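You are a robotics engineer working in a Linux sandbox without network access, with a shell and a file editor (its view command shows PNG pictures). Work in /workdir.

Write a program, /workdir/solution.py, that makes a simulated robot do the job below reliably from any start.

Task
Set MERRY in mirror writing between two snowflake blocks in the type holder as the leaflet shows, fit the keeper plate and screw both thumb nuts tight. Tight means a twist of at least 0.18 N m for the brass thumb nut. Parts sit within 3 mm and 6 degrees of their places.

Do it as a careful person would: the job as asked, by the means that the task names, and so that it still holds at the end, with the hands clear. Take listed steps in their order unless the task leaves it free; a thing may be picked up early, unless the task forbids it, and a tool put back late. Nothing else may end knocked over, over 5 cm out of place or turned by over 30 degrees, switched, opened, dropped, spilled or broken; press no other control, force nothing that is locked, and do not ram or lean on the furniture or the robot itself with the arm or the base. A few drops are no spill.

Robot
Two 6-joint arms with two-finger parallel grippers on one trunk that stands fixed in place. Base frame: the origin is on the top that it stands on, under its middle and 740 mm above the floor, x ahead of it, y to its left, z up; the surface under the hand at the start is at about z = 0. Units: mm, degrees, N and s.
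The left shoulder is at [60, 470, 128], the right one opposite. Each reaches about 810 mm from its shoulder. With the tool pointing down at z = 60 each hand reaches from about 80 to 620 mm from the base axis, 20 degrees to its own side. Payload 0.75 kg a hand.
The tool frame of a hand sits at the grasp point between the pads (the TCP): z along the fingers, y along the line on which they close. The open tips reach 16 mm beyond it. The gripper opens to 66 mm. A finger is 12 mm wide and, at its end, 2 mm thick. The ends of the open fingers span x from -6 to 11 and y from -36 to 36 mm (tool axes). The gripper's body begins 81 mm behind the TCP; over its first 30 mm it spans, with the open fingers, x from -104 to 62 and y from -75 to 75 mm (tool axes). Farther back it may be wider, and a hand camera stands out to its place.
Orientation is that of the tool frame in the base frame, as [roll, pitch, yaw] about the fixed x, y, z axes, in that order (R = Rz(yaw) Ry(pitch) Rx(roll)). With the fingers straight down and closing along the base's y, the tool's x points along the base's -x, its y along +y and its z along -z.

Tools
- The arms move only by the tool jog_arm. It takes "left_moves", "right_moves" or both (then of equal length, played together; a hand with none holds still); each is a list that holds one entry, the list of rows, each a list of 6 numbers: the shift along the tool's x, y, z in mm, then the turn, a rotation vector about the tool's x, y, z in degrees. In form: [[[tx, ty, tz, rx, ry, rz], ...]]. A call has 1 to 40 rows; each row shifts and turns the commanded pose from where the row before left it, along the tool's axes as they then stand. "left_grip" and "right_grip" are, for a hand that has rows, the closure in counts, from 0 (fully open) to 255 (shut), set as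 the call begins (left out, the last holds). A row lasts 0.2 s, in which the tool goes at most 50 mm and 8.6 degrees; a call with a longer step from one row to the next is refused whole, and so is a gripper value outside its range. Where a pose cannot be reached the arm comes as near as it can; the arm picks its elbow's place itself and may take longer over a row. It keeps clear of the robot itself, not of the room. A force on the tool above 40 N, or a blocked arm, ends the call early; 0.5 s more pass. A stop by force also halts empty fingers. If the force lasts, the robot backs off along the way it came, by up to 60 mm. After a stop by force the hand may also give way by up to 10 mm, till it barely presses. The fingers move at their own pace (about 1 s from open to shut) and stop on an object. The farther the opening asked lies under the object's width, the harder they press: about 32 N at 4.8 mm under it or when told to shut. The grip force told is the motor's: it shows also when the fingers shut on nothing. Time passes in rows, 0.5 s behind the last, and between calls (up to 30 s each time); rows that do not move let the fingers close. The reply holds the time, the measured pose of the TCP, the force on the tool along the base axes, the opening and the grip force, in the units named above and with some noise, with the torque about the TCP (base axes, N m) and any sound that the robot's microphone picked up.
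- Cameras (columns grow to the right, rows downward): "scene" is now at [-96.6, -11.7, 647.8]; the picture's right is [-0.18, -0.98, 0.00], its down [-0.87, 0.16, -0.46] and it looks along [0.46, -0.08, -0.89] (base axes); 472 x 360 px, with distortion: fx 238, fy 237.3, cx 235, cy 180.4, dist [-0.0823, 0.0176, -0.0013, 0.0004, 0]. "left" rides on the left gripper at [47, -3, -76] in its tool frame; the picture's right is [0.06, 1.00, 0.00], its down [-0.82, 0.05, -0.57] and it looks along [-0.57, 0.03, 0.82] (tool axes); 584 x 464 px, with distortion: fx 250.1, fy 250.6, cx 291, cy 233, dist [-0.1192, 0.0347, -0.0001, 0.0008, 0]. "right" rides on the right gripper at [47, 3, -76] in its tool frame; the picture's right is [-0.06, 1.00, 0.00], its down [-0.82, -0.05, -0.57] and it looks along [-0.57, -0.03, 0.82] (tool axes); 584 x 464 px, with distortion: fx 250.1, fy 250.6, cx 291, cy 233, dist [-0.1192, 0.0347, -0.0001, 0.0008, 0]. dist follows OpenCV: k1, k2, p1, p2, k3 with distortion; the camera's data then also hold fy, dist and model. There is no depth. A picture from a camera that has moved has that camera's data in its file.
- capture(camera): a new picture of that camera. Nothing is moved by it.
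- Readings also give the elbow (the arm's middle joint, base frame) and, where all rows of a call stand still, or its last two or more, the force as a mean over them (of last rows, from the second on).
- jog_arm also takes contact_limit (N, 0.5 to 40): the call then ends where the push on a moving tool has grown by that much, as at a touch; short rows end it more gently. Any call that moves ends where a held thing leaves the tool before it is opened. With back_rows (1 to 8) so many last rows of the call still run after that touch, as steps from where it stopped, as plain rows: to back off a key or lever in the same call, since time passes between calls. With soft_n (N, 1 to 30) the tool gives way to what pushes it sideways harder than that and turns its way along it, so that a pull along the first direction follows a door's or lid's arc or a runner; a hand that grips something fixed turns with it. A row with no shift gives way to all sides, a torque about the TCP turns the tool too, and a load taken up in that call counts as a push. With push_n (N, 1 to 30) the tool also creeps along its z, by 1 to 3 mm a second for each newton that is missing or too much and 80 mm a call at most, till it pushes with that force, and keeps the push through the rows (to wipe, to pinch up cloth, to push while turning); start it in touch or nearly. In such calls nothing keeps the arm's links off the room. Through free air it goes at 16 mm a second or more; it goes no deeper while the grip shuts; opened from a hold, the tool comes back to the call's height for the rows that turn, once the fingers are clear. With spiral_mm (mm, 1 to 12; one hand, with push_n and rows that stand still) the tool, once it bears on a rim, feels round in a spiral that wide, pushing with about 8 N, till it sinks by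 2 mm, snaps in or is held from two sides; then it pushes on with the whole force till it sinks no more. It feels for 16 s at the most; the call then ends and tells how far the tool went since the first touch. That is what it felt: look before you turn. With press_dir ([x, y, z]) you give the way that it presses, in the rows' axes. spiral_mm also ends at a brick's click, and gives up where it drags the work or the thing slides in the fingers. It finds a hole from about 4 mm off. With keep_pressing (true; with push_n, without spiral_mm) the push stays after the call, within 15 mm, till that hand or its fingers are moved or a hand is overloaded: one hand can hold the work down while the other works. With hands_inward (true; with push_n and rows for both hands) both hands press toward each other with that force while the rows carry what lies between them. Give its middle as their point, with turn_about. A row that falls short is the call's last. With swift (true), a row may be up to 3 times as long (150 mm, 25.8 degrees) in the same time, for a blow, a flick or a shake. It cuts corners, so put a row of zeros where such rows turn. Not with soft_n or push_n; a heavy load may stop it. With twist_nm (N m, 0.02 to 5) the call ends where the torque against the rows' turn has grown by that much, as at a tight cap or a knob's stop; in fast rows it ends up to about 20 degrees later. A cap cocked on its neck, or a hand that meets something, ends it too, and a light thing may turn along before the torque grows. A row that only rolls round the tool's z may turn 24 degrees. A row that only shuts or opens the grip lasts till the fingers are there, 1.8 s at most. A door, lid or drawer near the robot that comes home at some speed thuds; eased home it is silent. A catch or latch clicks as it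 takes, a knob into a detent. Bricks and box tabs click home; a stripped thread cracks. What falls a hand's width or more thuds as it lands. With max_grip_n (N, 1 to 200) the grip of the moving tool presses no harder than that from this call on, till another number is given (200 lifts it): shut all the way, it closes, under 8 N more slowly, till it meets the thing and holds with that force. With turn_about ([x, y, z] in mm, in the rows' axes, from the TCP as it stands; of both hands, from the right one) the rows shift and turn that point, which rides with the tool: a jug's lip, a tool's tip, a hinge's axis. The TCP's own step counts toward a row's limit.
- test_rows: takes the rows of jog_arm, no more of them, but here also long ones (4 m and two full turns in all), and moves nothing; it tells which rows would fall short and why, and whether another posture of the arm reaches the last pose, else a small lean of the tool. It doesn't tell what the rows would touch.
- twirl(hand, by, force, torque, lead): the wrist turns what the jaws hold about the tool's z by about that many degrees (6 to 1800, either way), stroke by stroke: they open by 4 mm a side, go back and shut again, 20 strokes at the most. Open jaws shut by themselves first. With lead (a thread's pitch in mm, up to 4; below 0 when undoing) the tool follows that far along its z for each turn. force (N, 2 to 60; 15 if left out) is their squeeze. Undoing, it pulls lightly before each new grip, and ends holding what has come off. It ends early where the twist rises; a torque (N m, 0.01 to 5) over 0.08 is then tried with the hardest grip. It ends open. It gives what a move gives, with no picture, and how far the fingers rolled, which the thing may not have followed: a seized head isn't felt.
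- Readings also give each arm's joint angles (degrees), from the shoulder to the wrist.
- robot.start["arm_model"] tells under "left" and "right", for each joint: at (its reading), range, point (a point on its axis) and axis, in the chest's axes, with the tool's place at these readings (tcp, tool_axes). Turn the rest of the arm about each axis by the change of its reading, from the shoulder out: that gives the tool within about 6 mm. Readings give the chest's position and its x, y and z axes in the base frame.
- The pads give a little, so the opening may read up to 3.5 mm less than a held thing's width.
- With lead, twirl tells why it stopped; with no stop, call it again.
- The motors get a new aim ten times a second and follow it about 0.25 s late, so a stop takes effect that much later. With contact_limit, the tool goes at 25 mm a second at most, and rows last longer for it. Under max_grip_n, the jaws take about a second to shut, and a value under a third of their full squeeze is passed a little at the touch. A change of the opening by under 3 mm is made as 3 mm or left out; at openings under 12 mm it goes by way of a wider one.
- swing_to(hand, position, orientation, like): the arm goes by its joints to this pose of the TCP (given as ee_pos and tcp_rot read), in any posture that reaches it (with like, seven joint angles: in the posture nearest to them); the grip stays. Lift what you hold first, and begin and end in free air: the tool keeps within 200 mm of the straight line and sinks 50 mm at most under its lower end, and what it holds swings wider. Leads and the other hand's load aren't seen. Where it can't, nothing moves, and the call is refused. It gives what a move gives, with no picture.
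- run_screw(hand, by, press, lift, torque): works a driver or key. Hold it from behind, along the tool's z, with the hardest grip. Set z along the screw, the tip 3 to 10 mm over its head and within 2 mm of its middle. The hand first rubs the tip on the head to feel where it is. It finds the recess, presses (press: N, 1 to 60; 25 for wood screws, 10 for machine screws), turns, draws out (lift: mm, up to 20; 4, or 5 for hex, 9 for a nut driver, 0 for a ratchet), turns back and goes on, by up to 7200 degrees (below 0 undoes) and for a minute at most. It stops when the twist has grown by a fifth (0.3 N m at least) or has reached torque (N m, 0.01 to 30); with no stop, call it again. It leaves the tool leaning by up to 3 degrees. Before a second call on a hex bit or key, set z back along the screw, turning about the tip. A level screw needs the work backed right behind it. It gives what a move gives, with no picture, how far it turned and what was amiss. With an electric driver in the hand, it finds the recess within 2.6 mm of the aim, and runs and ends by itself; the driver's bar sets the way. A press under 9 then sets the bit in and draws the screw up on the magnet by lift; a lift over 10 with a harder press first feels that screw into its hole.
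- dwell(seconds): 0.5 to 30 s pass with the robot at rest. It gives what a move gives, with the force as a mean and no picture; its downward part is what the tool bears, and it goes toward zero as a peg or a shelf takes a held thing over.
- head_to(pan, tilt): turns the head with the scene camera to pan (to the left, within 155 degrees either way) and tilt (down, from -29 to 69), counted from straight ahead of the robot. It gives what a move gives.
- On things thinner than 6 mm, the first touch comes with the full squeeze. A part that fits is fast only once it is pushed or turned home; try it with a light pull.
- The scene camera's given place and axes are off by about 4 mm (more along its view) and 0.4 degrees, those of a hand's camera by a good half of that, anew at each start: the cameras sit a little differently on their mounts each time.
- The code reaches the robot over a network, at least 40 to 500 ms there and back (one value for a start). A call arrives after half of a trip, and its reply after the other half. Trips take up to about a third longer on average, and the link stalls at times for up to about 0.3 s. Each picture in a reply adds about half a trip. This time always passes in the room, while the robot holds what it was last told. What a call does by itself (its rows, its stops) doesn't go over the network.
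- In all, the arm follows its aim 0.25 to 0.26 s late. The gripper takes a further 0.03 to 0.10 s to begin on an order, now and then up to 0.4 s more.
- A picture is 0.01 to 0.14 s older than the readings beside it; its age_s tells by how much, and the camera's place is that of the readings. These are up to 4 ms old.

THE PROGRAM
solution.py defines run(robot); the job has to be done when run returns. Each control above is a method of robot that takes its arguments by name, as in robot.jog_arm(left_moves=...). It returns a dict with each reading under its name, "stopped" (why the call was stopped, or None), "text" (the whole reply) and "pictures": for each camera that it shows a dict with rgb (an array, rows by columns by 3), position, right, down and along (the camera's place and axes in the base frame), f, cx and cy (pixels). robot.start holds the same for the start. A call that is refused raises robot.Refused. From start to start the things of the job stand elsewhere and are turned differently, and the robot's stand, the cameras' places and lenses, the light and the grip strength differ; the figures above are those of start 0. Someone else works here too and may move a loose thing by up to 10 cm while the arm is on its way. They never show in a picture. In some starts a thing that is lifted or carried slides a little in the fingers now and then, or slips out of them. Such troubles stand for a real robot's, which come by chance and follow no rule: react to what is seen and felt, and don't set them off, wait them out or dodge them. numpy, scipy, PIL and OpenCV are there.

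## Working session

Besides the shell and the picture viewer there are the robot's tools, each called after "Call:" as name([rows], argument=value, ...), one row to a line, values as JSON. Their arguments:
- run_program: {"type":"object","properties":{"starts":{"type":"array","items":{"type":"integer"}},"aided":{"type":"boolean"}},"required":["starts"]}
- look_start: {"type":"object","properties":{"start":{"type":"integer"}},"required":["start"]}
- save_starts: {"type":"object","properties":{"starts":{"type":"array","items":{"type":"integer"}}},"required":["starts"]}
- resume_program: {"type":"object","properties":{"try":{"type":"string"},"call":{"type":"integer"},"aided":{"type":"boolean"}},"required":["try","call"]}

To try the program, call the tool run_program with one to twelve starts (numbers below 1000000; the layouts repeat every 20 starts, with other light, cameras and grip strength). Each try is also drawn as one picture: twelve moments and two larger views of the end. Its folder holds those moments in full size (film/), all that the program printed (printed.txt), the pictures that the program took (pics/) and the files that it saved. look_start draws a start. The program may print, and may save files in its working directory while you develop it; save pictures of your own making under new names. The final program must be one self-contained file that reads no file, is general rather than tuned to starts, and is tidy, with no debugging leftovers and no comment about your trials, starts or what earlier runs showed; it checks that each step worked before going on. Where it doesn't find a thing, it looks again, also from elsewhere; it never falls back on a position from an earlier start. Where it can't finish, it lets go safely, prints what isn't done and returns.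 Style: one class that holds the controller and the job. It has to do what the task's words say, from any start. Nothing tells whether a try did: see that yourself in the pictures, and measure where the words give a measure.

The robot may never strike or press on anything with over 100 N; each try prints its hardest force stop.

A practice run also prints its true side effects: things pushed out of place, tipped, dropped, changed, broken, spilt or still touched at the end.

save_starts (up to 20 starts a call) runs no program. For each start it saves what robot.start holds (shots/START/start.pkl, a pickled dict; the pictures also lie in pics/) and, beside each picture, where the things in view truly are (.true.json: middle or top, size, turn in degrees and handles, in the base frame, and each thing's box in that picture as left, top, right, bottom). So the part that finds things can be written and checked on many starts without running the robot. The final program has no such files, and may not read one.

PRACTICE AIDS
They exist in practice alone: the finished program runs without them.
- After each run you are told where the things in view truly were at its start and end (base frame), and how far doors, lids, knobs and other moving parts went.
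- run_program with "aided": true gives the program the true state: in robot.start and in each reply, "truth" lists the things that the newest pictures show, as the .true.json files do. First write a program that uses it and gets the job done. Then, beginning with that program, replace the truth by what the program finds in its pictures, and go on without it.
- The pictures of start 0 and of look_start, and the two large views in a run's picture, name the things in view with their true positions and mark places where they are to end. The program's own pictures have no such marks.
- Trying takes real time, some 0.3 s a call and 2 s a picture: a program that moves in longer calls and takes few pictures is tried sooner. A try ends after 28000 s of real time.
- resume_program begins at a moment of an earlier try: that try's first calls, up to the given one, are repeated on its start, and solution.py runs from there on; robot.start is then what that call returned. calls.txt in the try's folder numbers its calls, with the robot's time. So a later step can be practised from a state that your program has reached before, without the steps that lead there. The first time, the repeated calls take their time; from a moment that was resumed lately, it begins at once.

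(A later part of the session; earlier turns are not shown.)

Call:
run_program(starts=[52,53,54,55,56,57,58,59,60,61,62,63], aided=false)

```text
start 52: the program ran to its end; ended at 853 s after 512 calls; force stops 0; side effects: none; picture: runs/027_start52/film.png
truly, at the start (base frame, mm): snowflake type block middle [277.0, 151.0, 20.0], turned 24.0 degrees; letter m type block middle [162.0, 184.0, 20.0], turned -94.0 degrees; letter e type block middle [350.0, 200.0, 20.0], turned -90.0 degrees; letter r type block middle [164.0, 96.0, 20.0], turned -90.0 degrees; letter r type block middle [350.0, 148.0, 20.0], turned -90.0 degrees; letter y type block middle [226.0, 200.0, 20.0], turned -90.0 degrees; snowflake type block middle [164.0, 148.0, 20.0], turned -90.0 degrees; keeper plate middle [355.0, -100.0, 23.0], turned -90.0 degrees; brass thumb nut middle [280.0, -275.0, 16.0], turned -90.0 degrees; brass thumb nut middle [210.0, -275.0, 16.0], turned -90.0 degrees; iron type holder middle [250.0, -60.0, 26.0], turned -90.0 degrees; type project board middle [250.0, -60.0, 10.0], turned -90.0 degrees; letter n type block middle [288.0, 200.0, 20.0], turned -90.0 degrees; leaflet middle [530.0, -43.0, 133.0], turned -90.0 degrees; letter l type block middle [226.0, 148.0, 20.0], turned -90.0 degrees
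truly, at the end (base frame, mm): snowflake type block middle [249.0, -126.0, 25.0], turned 90.0 degrees; letter m type block middle [249.0, -104.0, 25.0], turned -90.0 degrees; letter e type block middle [249.0, -82.0, 25.0], turned -90.0 degrees; letter r type block middle [249.0, -60.0, 25.0], turned -90.0 degrees; letter r type block middle [249.0, -38.0, 25.0], turned -90.0 degrees; letter y type block middle [249.0, -17.0, 25.0], turned -90.0 degrees; snowflake type block middle [249.0, 6.0, 25.0], turned -90.0 degrees; keeper plate middle [249.0, -58.0, 22.0], turned -90.0 degrees; brass thumb nut middle [249.0, -171.0, 32.0], turned -171.0 degrees; brass thumb nut middle [249.0, 53.0, 32.0], turned -122.0 degrees; letter n type block middle [287.0, 200.0, 20.0], turned -90.0 degrees; tin middle [125.0, -655.0, 12.0], turned -90.0 degrees; letter l type block middle [225.0, 148.0, 20.0], turned -90.0 degrees; snowman middle [30.0, -650.0, 31.0], turned -90.0 degrees; iron type holder middle [249.0, -59.0, 26.0], turned -90.0 degrees; type project board middle [249.0, -60.0, 10.0], turned -90.0 degrees
Done.

start 53: the program ran to its end; ended at 830 s after 516 calls; force stops 0; side effects: none; picture: runs/027_start53/film.png
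truly, at the start (base frame, mm): snowflake type block middle [288.0, 148.0, 20.0], turned -90.0 degrees; letter m type block middle [164.0, 200.0, 20.0], turned -90.0 degrees; letter e type block middle [337.0, 209.0, 20.0], turned -30.0 degrees; letter r type block middle [164.0, 96.0, 20.0], turned -90.0 degrees; letter r type block middle [350.0, 148.0, 20.0], turned -90.0 degrees; letter y type block middle [226.0, 200.0, 20.0], turned -90.0 degrees; snowflake type block middle [164.0, 148.0, 20.0], turned -90.0 degrees; keeper plate middle [355.0, -100.0, 23.0], turned -90.0 degrees; brass thumb nut middle [280.0, -275.0, 16.0], turned -90.0 degrees; brass thumb nut middle [210.0, -275.0, 16.0], turned -90.0 degrees; iron type holder middle [250.0, -60.0, 26.0], turned -90.0 degrees; letter n type block middle [288.0, 200.0, 20.0], turned -90.0 degrees; type project board middle [250.0, -60.0, 10.0], turned -90.0 degrees; leaflet middle [523.0, -135.0, 133.0], turned -93.0 degrees; letter l type block middle [226.0, 148.0, 20.0], turned -90.0 degrees
truly, at the end (base frame, mm): snowflake type block middle [249.0, -125.0, 25.0], turned -90.0 degrees; letter m type block middle [249.0, -104.0, 25.0], turned -90.0 degrees; letter e type block middle [249.0, -82.0, 25.0], turned -90.0 degrees; letter r type block middle [249.0, -60.0, 25.0], turned -90.0 degrees; letter r type block middle [249.0, -38.0, 25.0], turned -90.0 degrees; letter y type block middle [249.0, -16.0, 25.0], turned -90.0 degrees; snowflake type block middle [249.0, 7.0, 25.0], turned -90.0 degrees; keeper plate middle [250.0, -59.0, 22.0], turned -90.0 degrees; brass thumb nut middle [249.0, -171.0, 32.0], turned -170.0 degrees; brass thumb nut middle [249.0, 53.0, 32.0], turned -119.0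 degrees; letter n type block middle [288.0, 200.0, 20.0], turned -90.0 degrees; tin middle [125.0, -655.0, 12.0], turned -90.0 degrees; letter l type block middle [226.0, 148.0, 20.0], turned -90.0 degrees; snowman middle [30.0, -650.0, 31.0], turned -90.0 degrees; leaflet middle [523.0, -135.0, 133.0], turned -93.0 degrees; iron type holder middle [249.0, -59.0, 26.0], turned -90.0 degrees
Done.

start 54: the program ran to its end; ended at 1019 s after 502 calls; force stops 0; side effects: none; picture: runs/027_start54/film.png
truly, at the start (base frame, mm): snowflake type block middle [370.0, 180.0, 20.0], turned 168.0 degrees; letter m type block middle [264.0, 250.0, 20.0], turned -90.0 degrees; letter e type block middle [450.0, 250.0, 20.0], turned -90.0 degrees; letter r type block middle [264.0, 146.0, 20.0], turned -90.0 degrees; letter r type block middle [430.0, 178.0, 20.0], turned -91.0 degrees; letter y type block middle [326.0, 250.0, 20.0], turned -90.0 degrees; snowflake type block middle [264.0, 198.0, 20.0], turned -90.0 degrees; keeper plate middle [455.0, -50.0, 23.0], turned -90.0 degrees; brass thumb nut middle [380.0, -225.0, 16.0], turned -90.0 degrees; brass thumb nut middle [310.0, -225.0, 16.0], turned -90.0 degrees; letter l type block middle [326.0, 198.0, 20.0], turned -90.0 degrees; letter n type block middle [388.0, 250.0, 20.0], turned -90.0 degrees; tin middle [225.0, -605.0, 12.0], turned -90.0 degrees; iron type holder middle [350.0, -10.0, 26.0], turned -90.0 degrees; type project board middle [350.0, -10.0, 10.0], turned -90.0 degrees; snowman middle [130.0, -600.0, 31.0], turned -90.0 degrees
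truly, at the end (base frame, mm): snowflake type block middle [349.0, -77.0, 25.0], turned 90.0 degrees; letter m type block middle [349.0, -55.0, 25.0], turned -90.0 degrees; letter e type block middle [350.0, -33.0, 25.0], turned -90.0 degrees; letter r type block middle [350.0, -12.0, 25.0], turned -90.0 degrees; letter r type block middle [350.0, 10.0, 25.0], turned -90.0 degrees; letter y type block middle [350.0, 32.0, 25.0], turned -90.0 degrees; snowflake type block middle [350.0, 54.0, 25.0], turned -90.0 degrees; keeper plate middle [350.0, -11.0, 22.0], turned -90.0 degrees; brass thumb nut middle [349.0, -123.0, 32.0], turned -175.0 degrees; brass thumb nut middle [350.0, 101.0, 32.0], turned -104.0 degrees; tin middle [225.0, -605.0, 12.0], turned -90.0 degrees; letter n type block middle [388.0, 250.0, 20.0], turned -90.0 degrees; snowman middle [130.0, -600.0, 31.0], turned -90.0 degrees; letter l type block middle [326.0, 198.0, 20.0], turned -90.0 degrees; cube middle [35.0, -605.0, 18.0], turned -78.0 degrees
Done.

start 55: the program ran to its end; ended at 1005 s after 508 calls; force stops 0; side effects: none; picture: runs/027_start55/film.png
truly, at the start (base frame, mm): snowflake type block middle [288.0, 148.0, 20.0], turned -90.0 degrees; letter m type block middle [164.0, 200.0, 20.0], turned -90.0 degrees; letter e type block middle [350.0, 200.0, 20.0], turned -90.0 degrees; letter r type block middle [164.0, 96.0, 20.0], turned -90.0 degrees; letter r type block middle [335.0, 132.0, 20.0], turned -135.0 degrees; letter y type block middle [218.0, 195.0, 20.0], turned 158.0 degrees; snowflake type block middle [164.0, 148.0, 20.0], turned -90.0 degrees; keeper plate middle [355.0, -100.0, 23.0], turned -90.0 degrees; brass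 thumb nut middle [271.0, -256.0, 16.0], turned -165.0 degrees; brass thumb nut middle [210.0, -275.0, 16.0], turned -90.0 degrees; iron type holder middle [250.0, -60.0, 26.0], turned -90.0 degrees; leaflet middle [530.0, -85.0, 133.0], turned -90.0 degrees; type project board middle [250.0, -60.0, 10.0], turned -90.0 degrees; letter n type block middle [288.0, 200.0, 20.0], turned -90.0 degrees; letter l type block middle [226.0, 148.0, 20.0], turned -90.0 degrees
truly, at the end (base frame, mm): snowflake type block middle [248.0, -125.0, 25.0], turned -90.0 degrees; letter m type block middle [249.0, -103.0, 25.0], turned -90.0 degrees; letter e type block middle [249.0, -82.0, 25.0], turned -90.0 degrees; letter r type block middle [249.0, -60.0, 25.0], turned -90.0 degrees; letter r type block middle [249.0, -38.0, 25.0], turned -90.0 degrees; letter y type block middle [249.0, -16.0, 25.0], turned -90.0 degrees; snowflake type block middle [249.0, 7.0, 25.0], turned -90.0 degrees; keeper plate middle [249.0, -58.0, 22.0], turned -90.0 degrees; brass thumb nut middle [248.0, -171.0, 32.0], turned 119.0 degrees; brass thumb nut middle [248.0, 53.0, 32.0], turned -109.0 degrees; letter n type block middle [287.0, 200.0, 20.0], turned -90.0 degrees; tin middle [125.0, -655.0, 12.0], turned -90.0 degrees; letter l type block middle [225.0, 148.0, 20.0], turned -90.0 degrees; snowman middle [30.0, -650.0, 31.0], turned -90.0 degrees; iron type holder middle [248.0, -59.0, 26.0], turned -90.0 degrees; type project board middle [249.0, -60.0, 10.0], turned -90.0 degrees
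Done.

start 56: the program ran to its end; ended at 991 s after 535 calls; force stops 0; side effects: none; picture: runs/027_start56/film.png
truly, at the start (base frame, mm): snowflake type block middle [290.0, 138.0, 20.0], turned 96.0 degrees; letter m type block middle [171.0, 206.0, 20.0], turned -81.0 degrees; letter e type block middle [358.0, 206.0, 20.0], turned -96.0 degrees; letter r type block middle [164.0, 96.0, 20.0], turned -90.0 degrees; letter r type block middle [350.0, 148.0, 20.0], turned -90.0 degrees; letter y type block middle [226.0, 200.0, 20.0], turned -90.0 degrees; snowflake type block middle [164.0, 148.0, 20.0], turned -90.0 degrees; keeper plate middle [355.0, -100.0, 23.0], turned -90.0 degrees; brass thumb nut middle [280.0, -275.0, 16.0], turned -90.0 degrees; brass thumb nut middle [210.0, -275.0, 16.0], turned -90.0 degrees; iron type holder middle [250.0, -60.0, 26.0], turned -90.0 degrees; type project board middle [250.0, -60.0, 10.0], turned -90.0 degrees; leaflet middle [519.0, -102.0, 133.0], turned -91.0 degrees; letter n type block middle [288.0, 200.0, 20.0], turned -90.0 degrees; letter l type block middle [226.0, 148.0, 20.0], turned -90.0 degrees
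truly, at the end (base frame, mm): snowflake type block middle [249.0, -127.0, 25.0], turned 90.0 degrees; letter m type block middle [249.0, -105.0, 25.0], turned -90.0 degrees; letter e type block middle [249.0, -83.0, 25.0], turned -90.0 degrees; letter r type block middle [249.0, -61.0, 25.0], turned -90.0 degrees; letter r type block middle [249.0, -40.0, 25.0], turned -90.0 degrees; letter y type block middle [249.0, -18.0, 25.0], turned -90.0 degrees; snowflake type block middle [249.0, 6.0, 25.0], turned -90.0 degrees; keeper plate middle [250.0, -61.0, 22.0], turned -90.0 degrees; brass thumb nut middle [248.0, -172.0, 32.0], turned -171.0 degrees; brass thumb nut middle [249.0, 52.0, 32.0], turned -130.0 degrees; letter n type block middle [288.0, 199.0, 20.0], turned -90.0 degrees; tin middle [125.0, -655.0, 12.0], turned -90.0 degrees; letter l type block middle [226.0, 147.0, 20.0], turned -90.0 degrees; snowman middle [30.0, -650.0, 31.0], turned -90.0 degrees; leaflet middle [519.0, -102.0, 133.0], turned -91.0 degrees; iron type holder middle [249.0, -60.0, 26.0], turned -90.0 degrees
Done.

start 57: the program ran to its end; ended at 872 s after 568 calls; force stops 0; side effects: none; picture: runs/027_start57/film.png
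truly, at the start (base frame, mm): snowflake type block middle [287.0, 158.0, 20.0], turned -45.0 degrees; letter m type block middle [164.0, 200.0, 20.0], turned -90.0 degrees; letter e type block middle [350.0, 200.0, 20.0], turned -90.0 degrees; letter r type block middle [164.0, 96.0, 20.0], turned -90.0 degrees; letter r type block middle [350.0, 148.0, 20.0], turned -90.0 degrees; letter y type block middle [226.0, 200.0, 20.0], turned -90.0 degrees; snowflake type block middle [164.0, 148.0, 20.0], turned -90.0 degrees; keeper plate middle [355.0, -100.0, 23.0], turned -90.0 degrees; brass thumb nut middle [280.0, -275.0, 16.0], turned -90.0 degrees; brass thumb nut middle [210.0, -275.0, 16.0], turned -90.0 degrees; letter n type block middle [288.0, 200.0, 20.0], turned -90.0 degrees; leaflet middle [521.0, -29.0, 133.0], turned -87.0 degrees; letter l type block middle [226.0, 148.0, 20.0], turned -90.0 degrees; iron type holder middle [250.0, -60.0, 26.0], turned -90.0 degrees; type project board middle [250.0, -60.0, 10.0], turned -90.0 degrees
truly, at the end (base frame, mm): snowflake type block middle [247.0, -125.0, 25.0], turned -90.0 degrees; letter m type block middle [247.0, -104.0, 25.0], turned -90.0 degrees; letter e type block middle [247.0, -82.0, 25.0], turned -90.0 degrees; letter r type block middle [247.0, -60.0, 25.0], turned -90.0 degrees; letter r type block middle [247.0, -38.0, 25.0], turned -90.0 degrees; letter y type block middle [247.0, -16.0, 25.0], turned -90.0 degrees; snowflake type block middle [248.0, 5.0, 25.0], turned -90.0 degrees; keeper plate middle [247.0, -61.0, 22.0], turned -91.0 degrees; brass thumb nut middle [247.0, -172.0, 32.0], turned -172.0 degrees; brass thumb nut middle [247.0, 52.0, 32.0], turned -116.0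 degrees; letter n type block middle [287.0, 199.0, 20.0], turned -90.0 degrees; tin middle [125.0, -655.0, 12.0], turned -90.0 degrees; letter l type block middle [224.0, 147.0, 20.0], turned -90.0 degrees; snowman middle [30.0, -650.0, 31.0], turned -90.0 degrees; iron type holder middle [247.0, -60.0, 26.0], turned -90.0 degrees; type project board middle [248.0, -61.0, 10.0], turned -90.0 degrees
Done.

start 58: the program ran to its end; ended at 818 s after 557 calls; force stops 0; side effects: none; picture: runs/027_start58/film.png
truly, at the start (base frame, mm): snowflake type block middle [388.0, 198.0, 20.0], turned -90.0 degrees; letter m type block middle [264.0, 250.0, 20.0], turned -90.0 degrees; letter e type block middle [450.0, 250.0, 20.0], turned -90.0 degrees; letter r type block middle [264.0, 146.0, 20.0], turned -90.0 degrees; letter r type block middle [450.0, 198.0, 20.0], turned -90.0 degrees; letter y type block middle [326.0, 250.0, 20.0], turned -90.0 degrees; snowflake type block middle [279.0, 191.0, 20.0], turned 171.0 degrees; keeper plate middle [455.0, -50.0, 23.0], turned -90.0 degrees; brass thumb nut middle [380.0, -225.0, 16.0], turned -90.0 degrees; brass thumb nut middle [310.0, -225.0, 16.0], turned -90.0 degrees; tin middle [225.0, -605.0, 12.0], turned -90.0 degrees; letter l type block middle [326.0, 198.0, 20.0], turned -90.0 degrees; letter n type block middle [388.0, 250.0, 20.0], turned -90.0 degrees; snowman middle [130.0, -600.0, 31.0], turned -90.0 degrees; iron type holder middle [350.0, -10.0, 26.0], turned -90.0 degrees; type project board middle [350.0, -10.0, 10.0], turned -90.0 degrees
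truly, at the end (base frame, mm): snowflake type block middle [349.0, -76.0, 25.0], turned -90.0 degrees; letter m type block middle [349.0, -54.0, 25.0], turned -90.0 degrees; letter e type block middle [349.0, -32.0, 25.0], turned -90.0 degrees; letter r type block middle [349.0, -10.0, 25.0], turned -90.0 degrees; letter r type block middle [349.0, 12.0, 25.0], turned -90.0 degrees; letter y type block middle [349.0, 33.0, 25.0], turned -90.0 degrees; snowflake type block middle [349.0, 56.0, 25.0], turned 90.0 degrees; keeper plate middle [349.0, -9.0, 22.0], turned -90.0 degrees; brass thumb nut middle [349.0, -121.0, 32.0], turned 177.0 degrees; brass thumb nut middle [349.0, 103.0, 32.0], turned -98.0 degrees; tin middle [225.0, -605.0, 12.0], turned -90.0 degrees; letter n type block middle [387.0, 250.0, 20.0], turned -90.0 degrees; snowman middle [130.0, -600.0, 31.0], turned -90.0 degrees; letter l type block middle [325.0, 198.0, 20.0], turned -90.0 degrees; cube middle [35.0, -605.0, 18.0], turned -78.0 degrees
Trouble: stopped in row 4 (right hand): the held thing left the tool; the commanded pose is now the measured one
Done.

start 59: the program ran to its end; ended at 1032 s after 522 calls; force stops 0; side effects: none; picture: runs/027_start59/film.png
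truly, at the start (base frame, mm): snowflake type block middle [288.0, 148.0, 20.0], turned -90.0 degrees; letter m type block middle [164.0, 200.0, 20.0], turned -90.0 degrees; letter e type block middle [350.0, 200.0, 20.0], turned -90.0 degrees; letter r type block middle [164.0, 96.0, 20.0], turned -90.0 degrees; letter r type block middle [350.0, 148.0, 20.0], turned -90.0 degrees; letter y type block middle [226.0, 200.0, 20.0], turned -90.0 degrees; snowflake type block middle [164.0, 148.0, 20.0], turned -90.0 degrees; keeper plate middle [355.0, -100.0, 23.0], turned -90.0 degrees; brass thumb nut middle [280.0, -275.0, 16.0], turned -90.0 degrees; brass thumb nut middle [215.0, -294.0, 16.0], turned 5.0 degrees; iron type holder middle [250.0, -60.0, 26.0], turned -90.0 degrees; leaflet middle [527.0, -69.0, 133.0], turned -92.0 degrees; type project board middle [250.0, -60.0, 10.0], turned -90.0 degrees; letter n type block middle [288.0, 200.0, 20.0], turned -90.0 degrees; letter l type block middle [226.0, 148.0, 20.0], turned -90.0 degrees
truly, at the end (base frame, mm): snowflake type block middle [249.0, -126.0, 25.0], turned -90.0 degrees; letter m type block middle [249.0, -104.0, 25.0], turned -90.0 degrees; letter e type block middle [249.0, -82.0, 25.0], turned -90.0 degrees; letter r type block middle [249.0, -60.0, 25.0], turned -90.0 degrees; letter r type block middle [249.0, -39.0, 25.0], turned -90.0 degrees; letter y type block middle [249.0, -17.0, 25.0], turned -90.0 degrees; snowflake type block middle [249.0, 6.0, 25.0], turned -90.0 degrees; keeper plate middle [250.0, -59.0, 22.0], turned -90.0 degrees; brass thumb nut middle [248.0, -171.0, 32.0], turned -174.0 degrees; brass thumb nut middle [249.0, 53.0, 32.0], turned -9.0 degrees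; letter n type block middle [287.0, 200.0, 20.0], turned -90.0 degrees; tin middle [125.0, -655.0, 12.0], turned -90.0 degrees; letter l type block middle [225.0, 148.0, 20.0], turned -90.0 degrees; snowman middle [30.0, -650.0, 31.0], turned -90.0 degrees; iron type holder middle [249.0, -59.0, 26.0], turned -90.0 degrees; type project board middle [249.0, -60.0, 10.0], turned -90.0 degrees
Trouble: stopped in row 4 (right hand): the held thing left the tool; the commanded pose is now the measured one
Done.

start 60: the program ran to its end; ended at 823 s after 504 calls; force stops 0; side effects: none; picture: runs/027_start60/film.png
truly, at the start (base frame, mm): snowflake type block middle [283.0, 135.0, 20.0], turned -105.0 degrees; letter m type block middle [164.0, 200.0, 20.0], turned -90.0 degrees; letter e type block middle [350.0, 200.0, 20.0], turned -90.0 degrees; letter r type block middle [181.0, 101.0, 20.0], turned -117.0 degrees; letter r type block middle [350.0, 148.0, 20.0], turned -90.0 degrees; letter y type block middle [226.0, 200.0, 20.0], turned -90.0 degrees; snowflake type block middle [164.0, 148.0, 20.0], turned -90.0 degrees; keeper plate middle [355.0, -100.0, 23.0], turned -90.0 degrees; brass thumb nut middle [280.0, -275.0, 16.0], turned -90.0 degrees; brass thumb nut middle [223.0, -258.0, 16.0], turned -100.0 degrees; letter n type block middle [288.0, 200.0, 20.0], turned -90.0 degrees; leaflet middle [531.0, -83.0, 133.0], turned -91.0 degrees; iron type holder middle [250.0, -60.0, 26.0], turned -90.0 degrees; type project board middle [250.0, -60.0, 10.0], turned -90.0 degrees; letter l type block middle [226.0, 148.0, 20.0], turned -90.0 degrees
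truly, at the end (base frame, mm): snowflake type block middle [249.0, -125.0, 25.0], turned -90.0 degrees; letter m type block middle [249.0, -104.0, 25.0], turned -90.0 degrees; letter e type block middle [249.0, -82.0, 25.0], turned -90.0 degrees; letter r type block middle [249.0, -60.0, 25.0], turned -90.0 degrees; letter r type block middle [249.0, -38.0, 25.0], turned -90.0 degrees; letter y type block middle [249.0, -16.0, 25.0], turned -90.0 degrees; snowflake type block middle [249.0, 7.0, 25.0], turned -90.0 degrees; keeper plate middle [250.0, -58.0, 22.0], turned -90.0 degrees; brass thumb nut middle [249.0, 53.0, 32.0], turned -112.0 degrees; brass thumb nut middle [249.0, -171.0, 32.0], turned 161.0 degrees; letter n type block middle [287.0, 200.0, 20.0], turned -90.0 degrees; tin middle [125.0, -655.0, 12.0], turned -90.0 degrees; letter l type block middle [225.0, 148.0, 20.0], turned -90.0 degrees; snowman middle [30.0, -650.0, 31.0], turned -90.0 degrees; iron type holder middle [249.0, -59.0, 26.0], turned -90.0 degrees; type project board middle [249.0, -60.0, 10.0], turned -90.0 degrees
Done.

start 61: the program ran to its end; ended at 966 s after 521 calls; force stops 0; side effects: none; picture: runs/027_start61/film.png
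truly, at the start (base frame, mm): snowflake type block middle [388.0, 198.0, 20.0], turned -90.0 degrees; letter m type block middle [264.0, 250.0, 20.0], turned -90.0 degrees; letter e type block middle [435.0, 257.0, 20.0], turned -13.0 degrees; letter r type block middle [264.0, 146.0, 20.0], turned -90.0 degrees; letter r type block middle [450.0, 198.0, 20.0], turned -90.0 degrees; letter y type block middle [326.0, 250.0, 20.0], turned -90.0 degrees; snowflake type block middle [264.0, 198.0, 20.0], turned -90.0 degrees; keeper plate middle [455.0, -50.0, 23.0], turned -90.0 degrees; brass thumb nut middle [380.0, -225.0, 16.0], turned -90.0 degrees; brass thumb nut middle [310.0, -225.0, 16.0], turned -90.0 degrees; tin middle [225.0, -605.0, 12.0], turned -90.0 degrees; letter l type block middle [326.0, 198.0, 20.0], turned -90.0 degrees; letter n type block middle [388.0, 250.0, 20.0], turned -90.0 degrees; snowman middle [130.0, -600.0, 31.0], turned -90.0 degrees; iron type holder middle [350.0, -10.0, 26.0], turned -90.0 degrees; type project board middle [350.0, -10.0, 10.0], turned -90.0 degrees
truly, at the end (base frame, mm): snowflake type block middle [350.0, -76.0, 25.0], turned -90.0 degrees; letter m type block middle [350.0, -54.0, 25.0], turned -90.0 degrees; letter e type block middle [350.0, -33.0, 25.0], turned -90.0 degrees; letter r type block middle [350.0, -11.0, 25.0], turned -90.0 degrees; letter r type block middle [350.0, 11.0, 25.0], turned -90.0 degrees; letter y type block middle [350.0, 33.0, 25.0], turned -90.0 degrees; snowflake type block middle [350.0, 55.0, 25.0], turned -90.0 degrees; keeper plate middle [350.0, -9.0, 22.0], turned -90.0 degrees; brass thumb nut middle [349.0, -122.0, 32.0], turned -168.0 degrees; brass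 thumb nut middle [350.0, 102.0, 32.0], turned -113.0 degrees; tin middle [225.0, -605.0, 12.0], turned -90.0 degrees; letter n type block middle [388.0, 250.0, 20.0], turned -90.0 degrees; snowman middle [130.0, -600.0, 31.0], turned -90.0 degrees; letter l type block middle [326.0, 198.0, 20.0], turned -90.0 degrees; cube middle [35.0, -605.0, 18.0], turned -78.0 degrees
Done.

start 62: the program ran to its end; ended at 842 s after 530 calls; force stops 0; side effects: none; picture: runs/027_start62/film.png
truly, at the start (base frame, mm): snowflake type block middle [291.0, 158.0, 20.0], turned -131.0 degrees; letter m type block middle [176.0, 214.0, 20.0], turned 123.0 degrees; letter e type block middle [350.0, 200.0, 20.0], turned -90.0 degrees; letter r type block middle [164.0, 96.0, 20.0], turned -90.0 degrees; letter r type block middle [350.0, 148.0, 20.0], turned -90.0 degrees; letter y type block middle [226.0, 200.0, 20.0], turned -90.0 degrees; snowflake type block middle [178.0, 142.0, 20.0], turned 17.0 degrees; keeper plate middle [355.0, -100.0, 23.0], turned -90.0 degrees; brass thumb nut middle [280.0, -275.0, 16.0], turned -90.0 degrees; brass thumb nut middle [210.0, -275.0, 16.0], turned -90.0 degrees; iron type holder middle [250.0, -60.0, 26.0], turned -90.0 degrees; type project board middle [250.0, -60.0, 10.0], turned -90.0 degrees; leaflet middle [519.0, 9.0, 133.0], turned -88.0 degrees; letter n type block middle [288.0, 200.0, 20.0], turned -90.0 degrees; letter l type block middle [226.0, 148.0, 20.0], turned -90.0 degrees
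truly, at the end (base frame, mm): snowflake type block middle [250.0, 5.0, 25.0], turned -90.0 degrees; letter m type block middle [249.0, -104.0, 25.0], turned -90.0 degrees; letter e type block middle [249.0, -82.0, 25.0], turned -90.0 degrees; letter r type block middle [250.0, -61.0, 25.0], turned -90.0 degrees; letter r type block middle [250.0, -39.0, 25.0], turned -90.0 degrees; letter y type block middle [250.0, -17.0, 25.0], turned -90.0 degrees; snowflake type block middle [249.0, -126.0, 25.0], turned 90.0 degrees; keeper plate middle [250.0, -59.0, 22.0], turned -90.0 degrees; brass thumb nut middle [249.0, -172.0, 32.0], turned -176.0 degrees; brass thumb nut middle [250.0, 52.0, 32.0], turned -115.0 degrees; letter n type block middle [288.0, 200.0, 20.0], turned -90.0 degrees; tin middle [125.0, -655.0, 12.0], turned -90.0 degrees; letter l type block middle [226.0, 148.0, 20.0], turned -90.0 degrees; snowman middle [30.0, -650.0, 31.0], turned -90.0 degrees; iron type holder middle [249.0, -60.0, 26.0], turned -90.0 degrees; type project board middle [250.0, -60.0, 10.0], turned -90.0 degrees
Done.

start 63: the program ran to its end; ended at 756 s after 493 calls; force stops 0; side effects: none; picture: runs/027_start63/film.png
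truly, at the start (base frame, mm): snowflake type block middle [288.0, 148.0, 20.0], turned -90.0 degrees; letter m type block middle [164.0, 200.0, 20.0], turned -90.0 degrees; letter e type block middle [350.0, 200.0, 20.0], turned -90.0 degrees; letter r type block middle [164.0, 96.0, 20.0], turned -90.0 degrees; letter r type block middle [350.0, 148.0, 20.0], turned -90.0 degrees; letter y type block middle [215.0, 202.0, 20.0], turned 28.0 degrees; snowflake type block middle [164.0, 148.0, 20.0], turned -90.0 degrees; keeper plate middle [355.0, -100.0, 23.0], turned -90.0 degrees; brass thumb nut middle [280.0, -275.0, 16.0], turned -90.0 degrees; brass thumb nut middle [210.0, -275.0, 16.0], turned -90.0 degrees; letter n type block middle [288.0, 200.0, 20.0], turned -90.0 degrees; iron type holder middle [250.0, -60.0, 26.0], turned -90.0 degrees; letter l type block middle [226.0, 148.0, 20.0], turned -90.0 degrees; type project board middle [250.0, -60.0, 10.0], turned -90.0 degrees; leaflet middle [515.0, -108.0, 133.0], turned -89.0 degrees
truly, at the end (base frame, mm): snowflake type block middle [247.0, -126.0, 25.0], turned -90.0 degrees; letter m type block middle [247.0, -104.0, 25.0], turned -90.0 degrees; letter e type block middle [248.0, -82.0, 25.0], turned -90.0 degrees; letter r type block middle [248.0, -60.0, 25.0], turned -90.0 degrees; letter r type block middle [247.0, -38.0, 25.0], turned -90.0 degrees; letter y type block middle [248.0, -17.0, 25.0], turned -90.0 degrees; snowflake type block middle [248.0, 6.0, 25.0], turned -91.0 degrees; keeper plate middle [248.0, -59.0, 22.0], turned -90.0 degrees; brass thumb nut middle [247.0, -171.0, 32.0], turned -170.0 degrees; brass thumb nut middle [248.0, 53.0, 32.0], turned -92.0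 degrees; letter n type block middle [286.0, 200.0, 20.0], turned -90.0 degrees; tin middle [125.0, -655.0, 12.0], turned -90.0 degrees; letter l type block middle [224.0, 148.0, 20.0], turned -90.0 degrees; snowman middle [30.0, -650.0, 31.0], turned -90.0 degrees; leaflet middle [515.0, -108.0, 133.0], turned -89.0 degrees; iron type holder middle [247.0, -59.0, 26.0], turned -90.0 degrees
Done.
```

View /workdir/runs/027_start58/film.png

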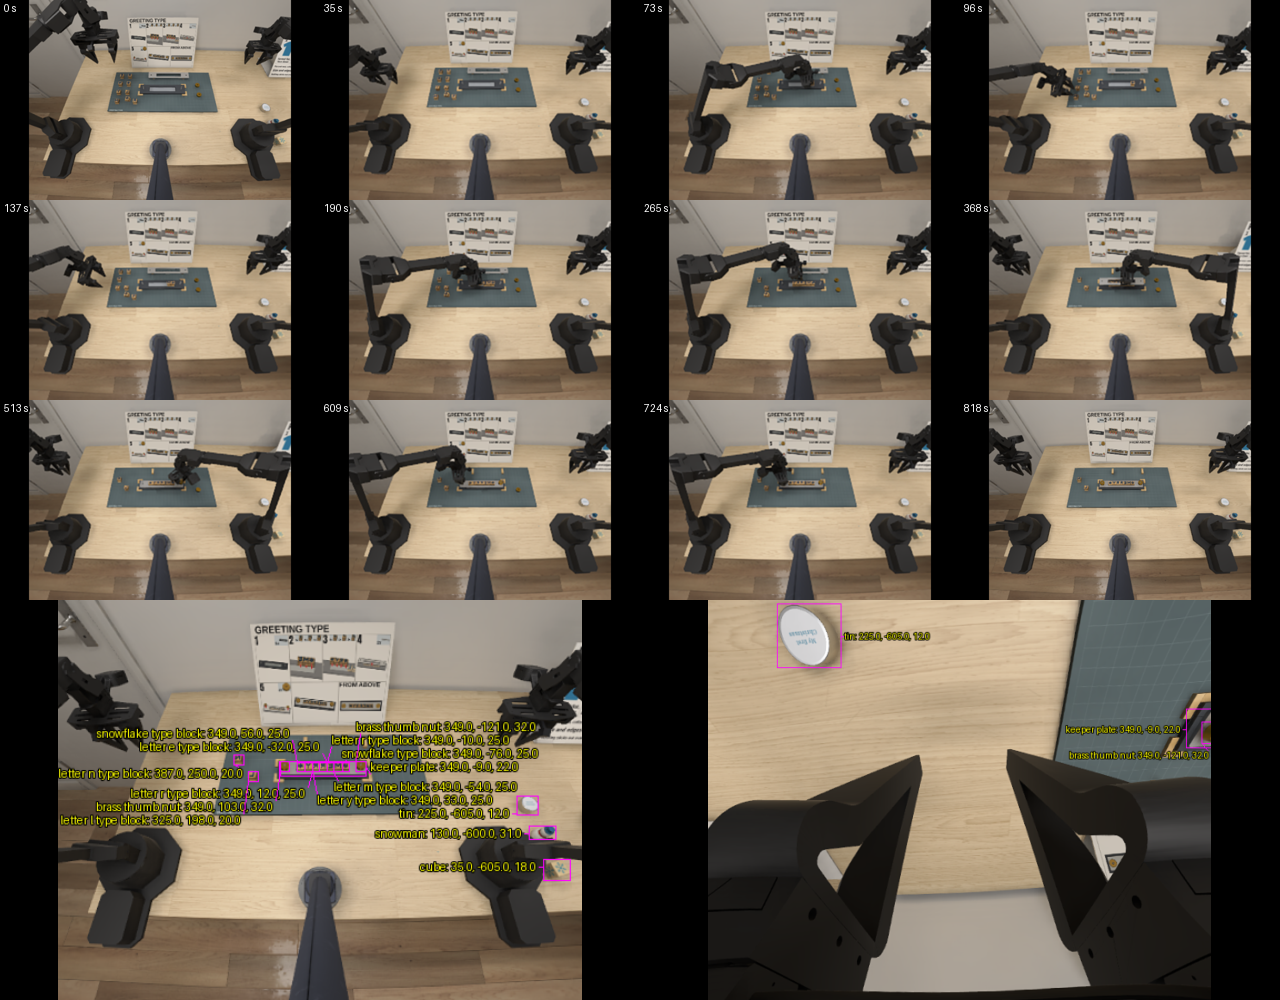

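```bash
cd /workdir; ls runs/027_start58 runs/027_start58/film; ls runs/027_start58/pics | tail -5; grep -n "left the tool" runs/027_start5[89]/calls.txt | cut -c1-300; tail -30 runs/027_start58/calls.txt | cut -c1-200
```

```text
runs/027_start58:
calls.txt
film
film.png
pics
printed.txt
solution.py

runs/027_start58/film:
00_0s.png
01_35s.png
02_73s.png
03_96s.png
04_137s.png
05_190s.png
06_265s.png
07_368s.png
08_513s.png
09_609s.png
10_724s.png
11_818s.png
586_left.png
593_left.json
593_left.png
608_left.json
608_left.png
528 754.6 s capture
529 755.8 s jog_arm
530 757.2 s jog_arm
531 764.4 s jog_arm
532 765.4 s jog_arm
533 769.1 s jog_arm
534 769.2 s capture
535 770.5 s jog_arm
536 771.5 s jog_arm
537 772.7 s jog_arm
538 780.3 s jog_arm
539 781.3 s jog_arm
540 785.1 s jog_arm
541 785.1 s capture
542 786.3 s jog_arm
543 787.3 s jog_arm
544 788.5 s jog_arm
545 794.9 s jog_arm
546 796.5 s jog_arm
547 798.0 s jog_arm
548 799.6 s jog_arm
549 801.2 s jog_arm
550 802.8 s jog_arm
551 804.4 s jog_arm
552 806.1 s jog_arm
553 807.7 s jog_arm
554 808.7 s jog_arm
555 808.8 s capture
556 810.2 s jog_arm
557 818.4 s jog_arm
```

```bash
cd /workdir && ls runs/027_start58/pics | wc -l; ls runs/027_start58/pics/*.png | tr '\n' ' ' | sed 's#runs/027_start58/pics/##g'; python3 - <<'EOF'
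from PIL import Image
a=Image.open('/workdir/start0/pics/000_scene.png'); print(a.size)
import glob
print(sorted(glob.glob('/workdir/tmp/*leaf*')), sorted(glob.glob('/workdir/pics/*'))[:10])
EOF
```

```text
304
000_left.png 000_right.png 000_scene.png 005_left.png 009_right.png 012_right.png 014_right.png 017_right.png 019_scene.png 023_right.png 028_left.png 031_left.png 035_left.png 038_left.png 042_left.png 047_left.png 050_left.png 059_left.png 066_left.png 070_left.png 074_left.png 078_left.png 080_left.png 085_left.png 090_left.png 092_left.png 101_left.png 109_left.png 113_left.png 116_left.png 120_left.png 123_left.png 126_left.png 130_left.png 135_left.png 137_left.png 148_left.png 155_left.png 158_left.png 160_left.png 165_left.png 169_left.png 171_left.png 183_left.png 190_left.png 193_left.png 196_left.png 200_left.png 204_left.png 206_left.png 213_left.png 219_left.png 223_left.png 225_left.png 229_left.png 233_left.png 236_left.png 243_left.png 249_left.png 255_left.png 257_left.png 261_left.png 267_left.png 269_left.png 277_left.png 282_left.png 285_right.png 289_right.png 291_right.png 295_right.png 299_right.png 301_right.png 303_right.png 305_right.png 308_right.png 310_right.png 312_right.png 314_right.png 316_right.png 318_right.png 320_right.png 322_right.png 324_right.png 327_right.png 329_right.png 331_right.png 333_right.png 336_right.png 338_right.png 340_right.png 342_right.png 344_right.png 349_right.png 353_right.png 358_right.png 361_right.png 363_right.png 367_right.png 372_right.png 377_right.png 381_right.png 383_right.png 387_right.png 390_right.png 392_right.png 394_right.png 396_right.png 398_right.png 400_right.png 402_right.png 405_right.png 407_right.png 409_right.png 411_right.png 413_right.png 415_right.png 417_right.png 419_right.png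 421_right.png 424_right.png 433_right.png 439_right.png 449_right.png 456_right.png 461_right.png 467_right.png 472_right.png 477_right.png 487_right.png 493_left.png 499_right.png 501_right.png 505_right.png 509_right.png 518_left.png 520_left.png 524_left.png 527_left.png 529_left.png 531_left.png 533_left.png 535_left.png 537_left.png 540_left.png 548_left.png 558_left.png 567_left.png 573_left.png 579_left.png 586_left.png 593_left.png 608_left.png (472, 360)
[] []
```

```bash
cd /workdir && python3 - <<'EOF'
from PIL import Image
P='/workdir/runs/027_start58/pics/'
ims=[Image.open(P+n).convert('RGB') for n in ('282_left.png','349_right.png','608_left.png')]
s=Image.open('/workdir/runs/027_start58/film/11_818s.png').convert('RGB'); print(s.size)
W=Image.new('RGB',(584*2,464*2))
for i,im in enumerate(ims): W.paste(im,((i%2)*584,(i//2)*464))
w,h=s.size
W.paste(s.crop((int(w*.33),int(h*.03),int(w*.69),int(h*.55))).resize((584,464),Image.LANCZOS),(584,464))
W.save('tmp/a.png')
EOF
```

```text
(640, 400)
```

View /workdir/tmp/a.png

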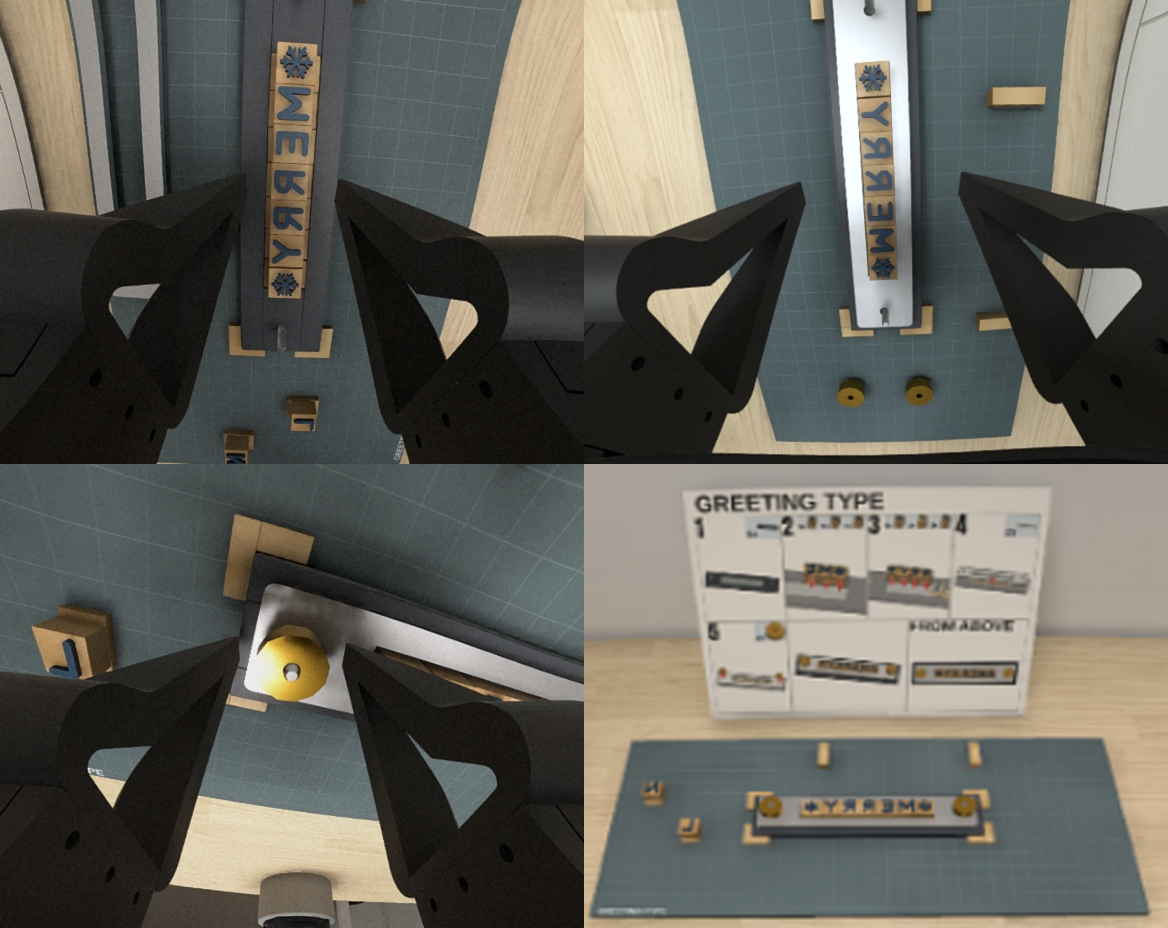

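```bash
cd /workdir && python3 - <<'EOF'
from PIL import Image, ImageDraw
import glob,os
def sheet(run, lo, hi, name):
    fs=[f for f in sorted(glob.glob(f'/workdir/runs/{run}/pics/*_right.png')) if lo<=int(os.path.basename(f)[:3])<=hi]
    n=len(fs); cols=8
    W=Image.new('RGB',(cols*195,((n+cols-1)//cols)*155))
    for i,f in enumerate(fs):
        im=Image.open(f).convert('RGB').resize((195,155)); ImageDraw.Draw(im).text((3,3),os.path.basename(f)[:3],fill=(255,0,0))
        W.paste(im,((i%cols)*195,(i//cols)*155))
    return W
a=sheet('027_start58',280,430,'a'); b=sheet('027_start59',250,400,'b')
W=Image.new('RGB',(a.width,a.height+b.height+10)); W.paste(a,(0,0)); W.paste(b,(0,a.height+10)); W.save('tmp/a.png'); print(W.size)
EOF
```

```text
(1560, 1715)
```

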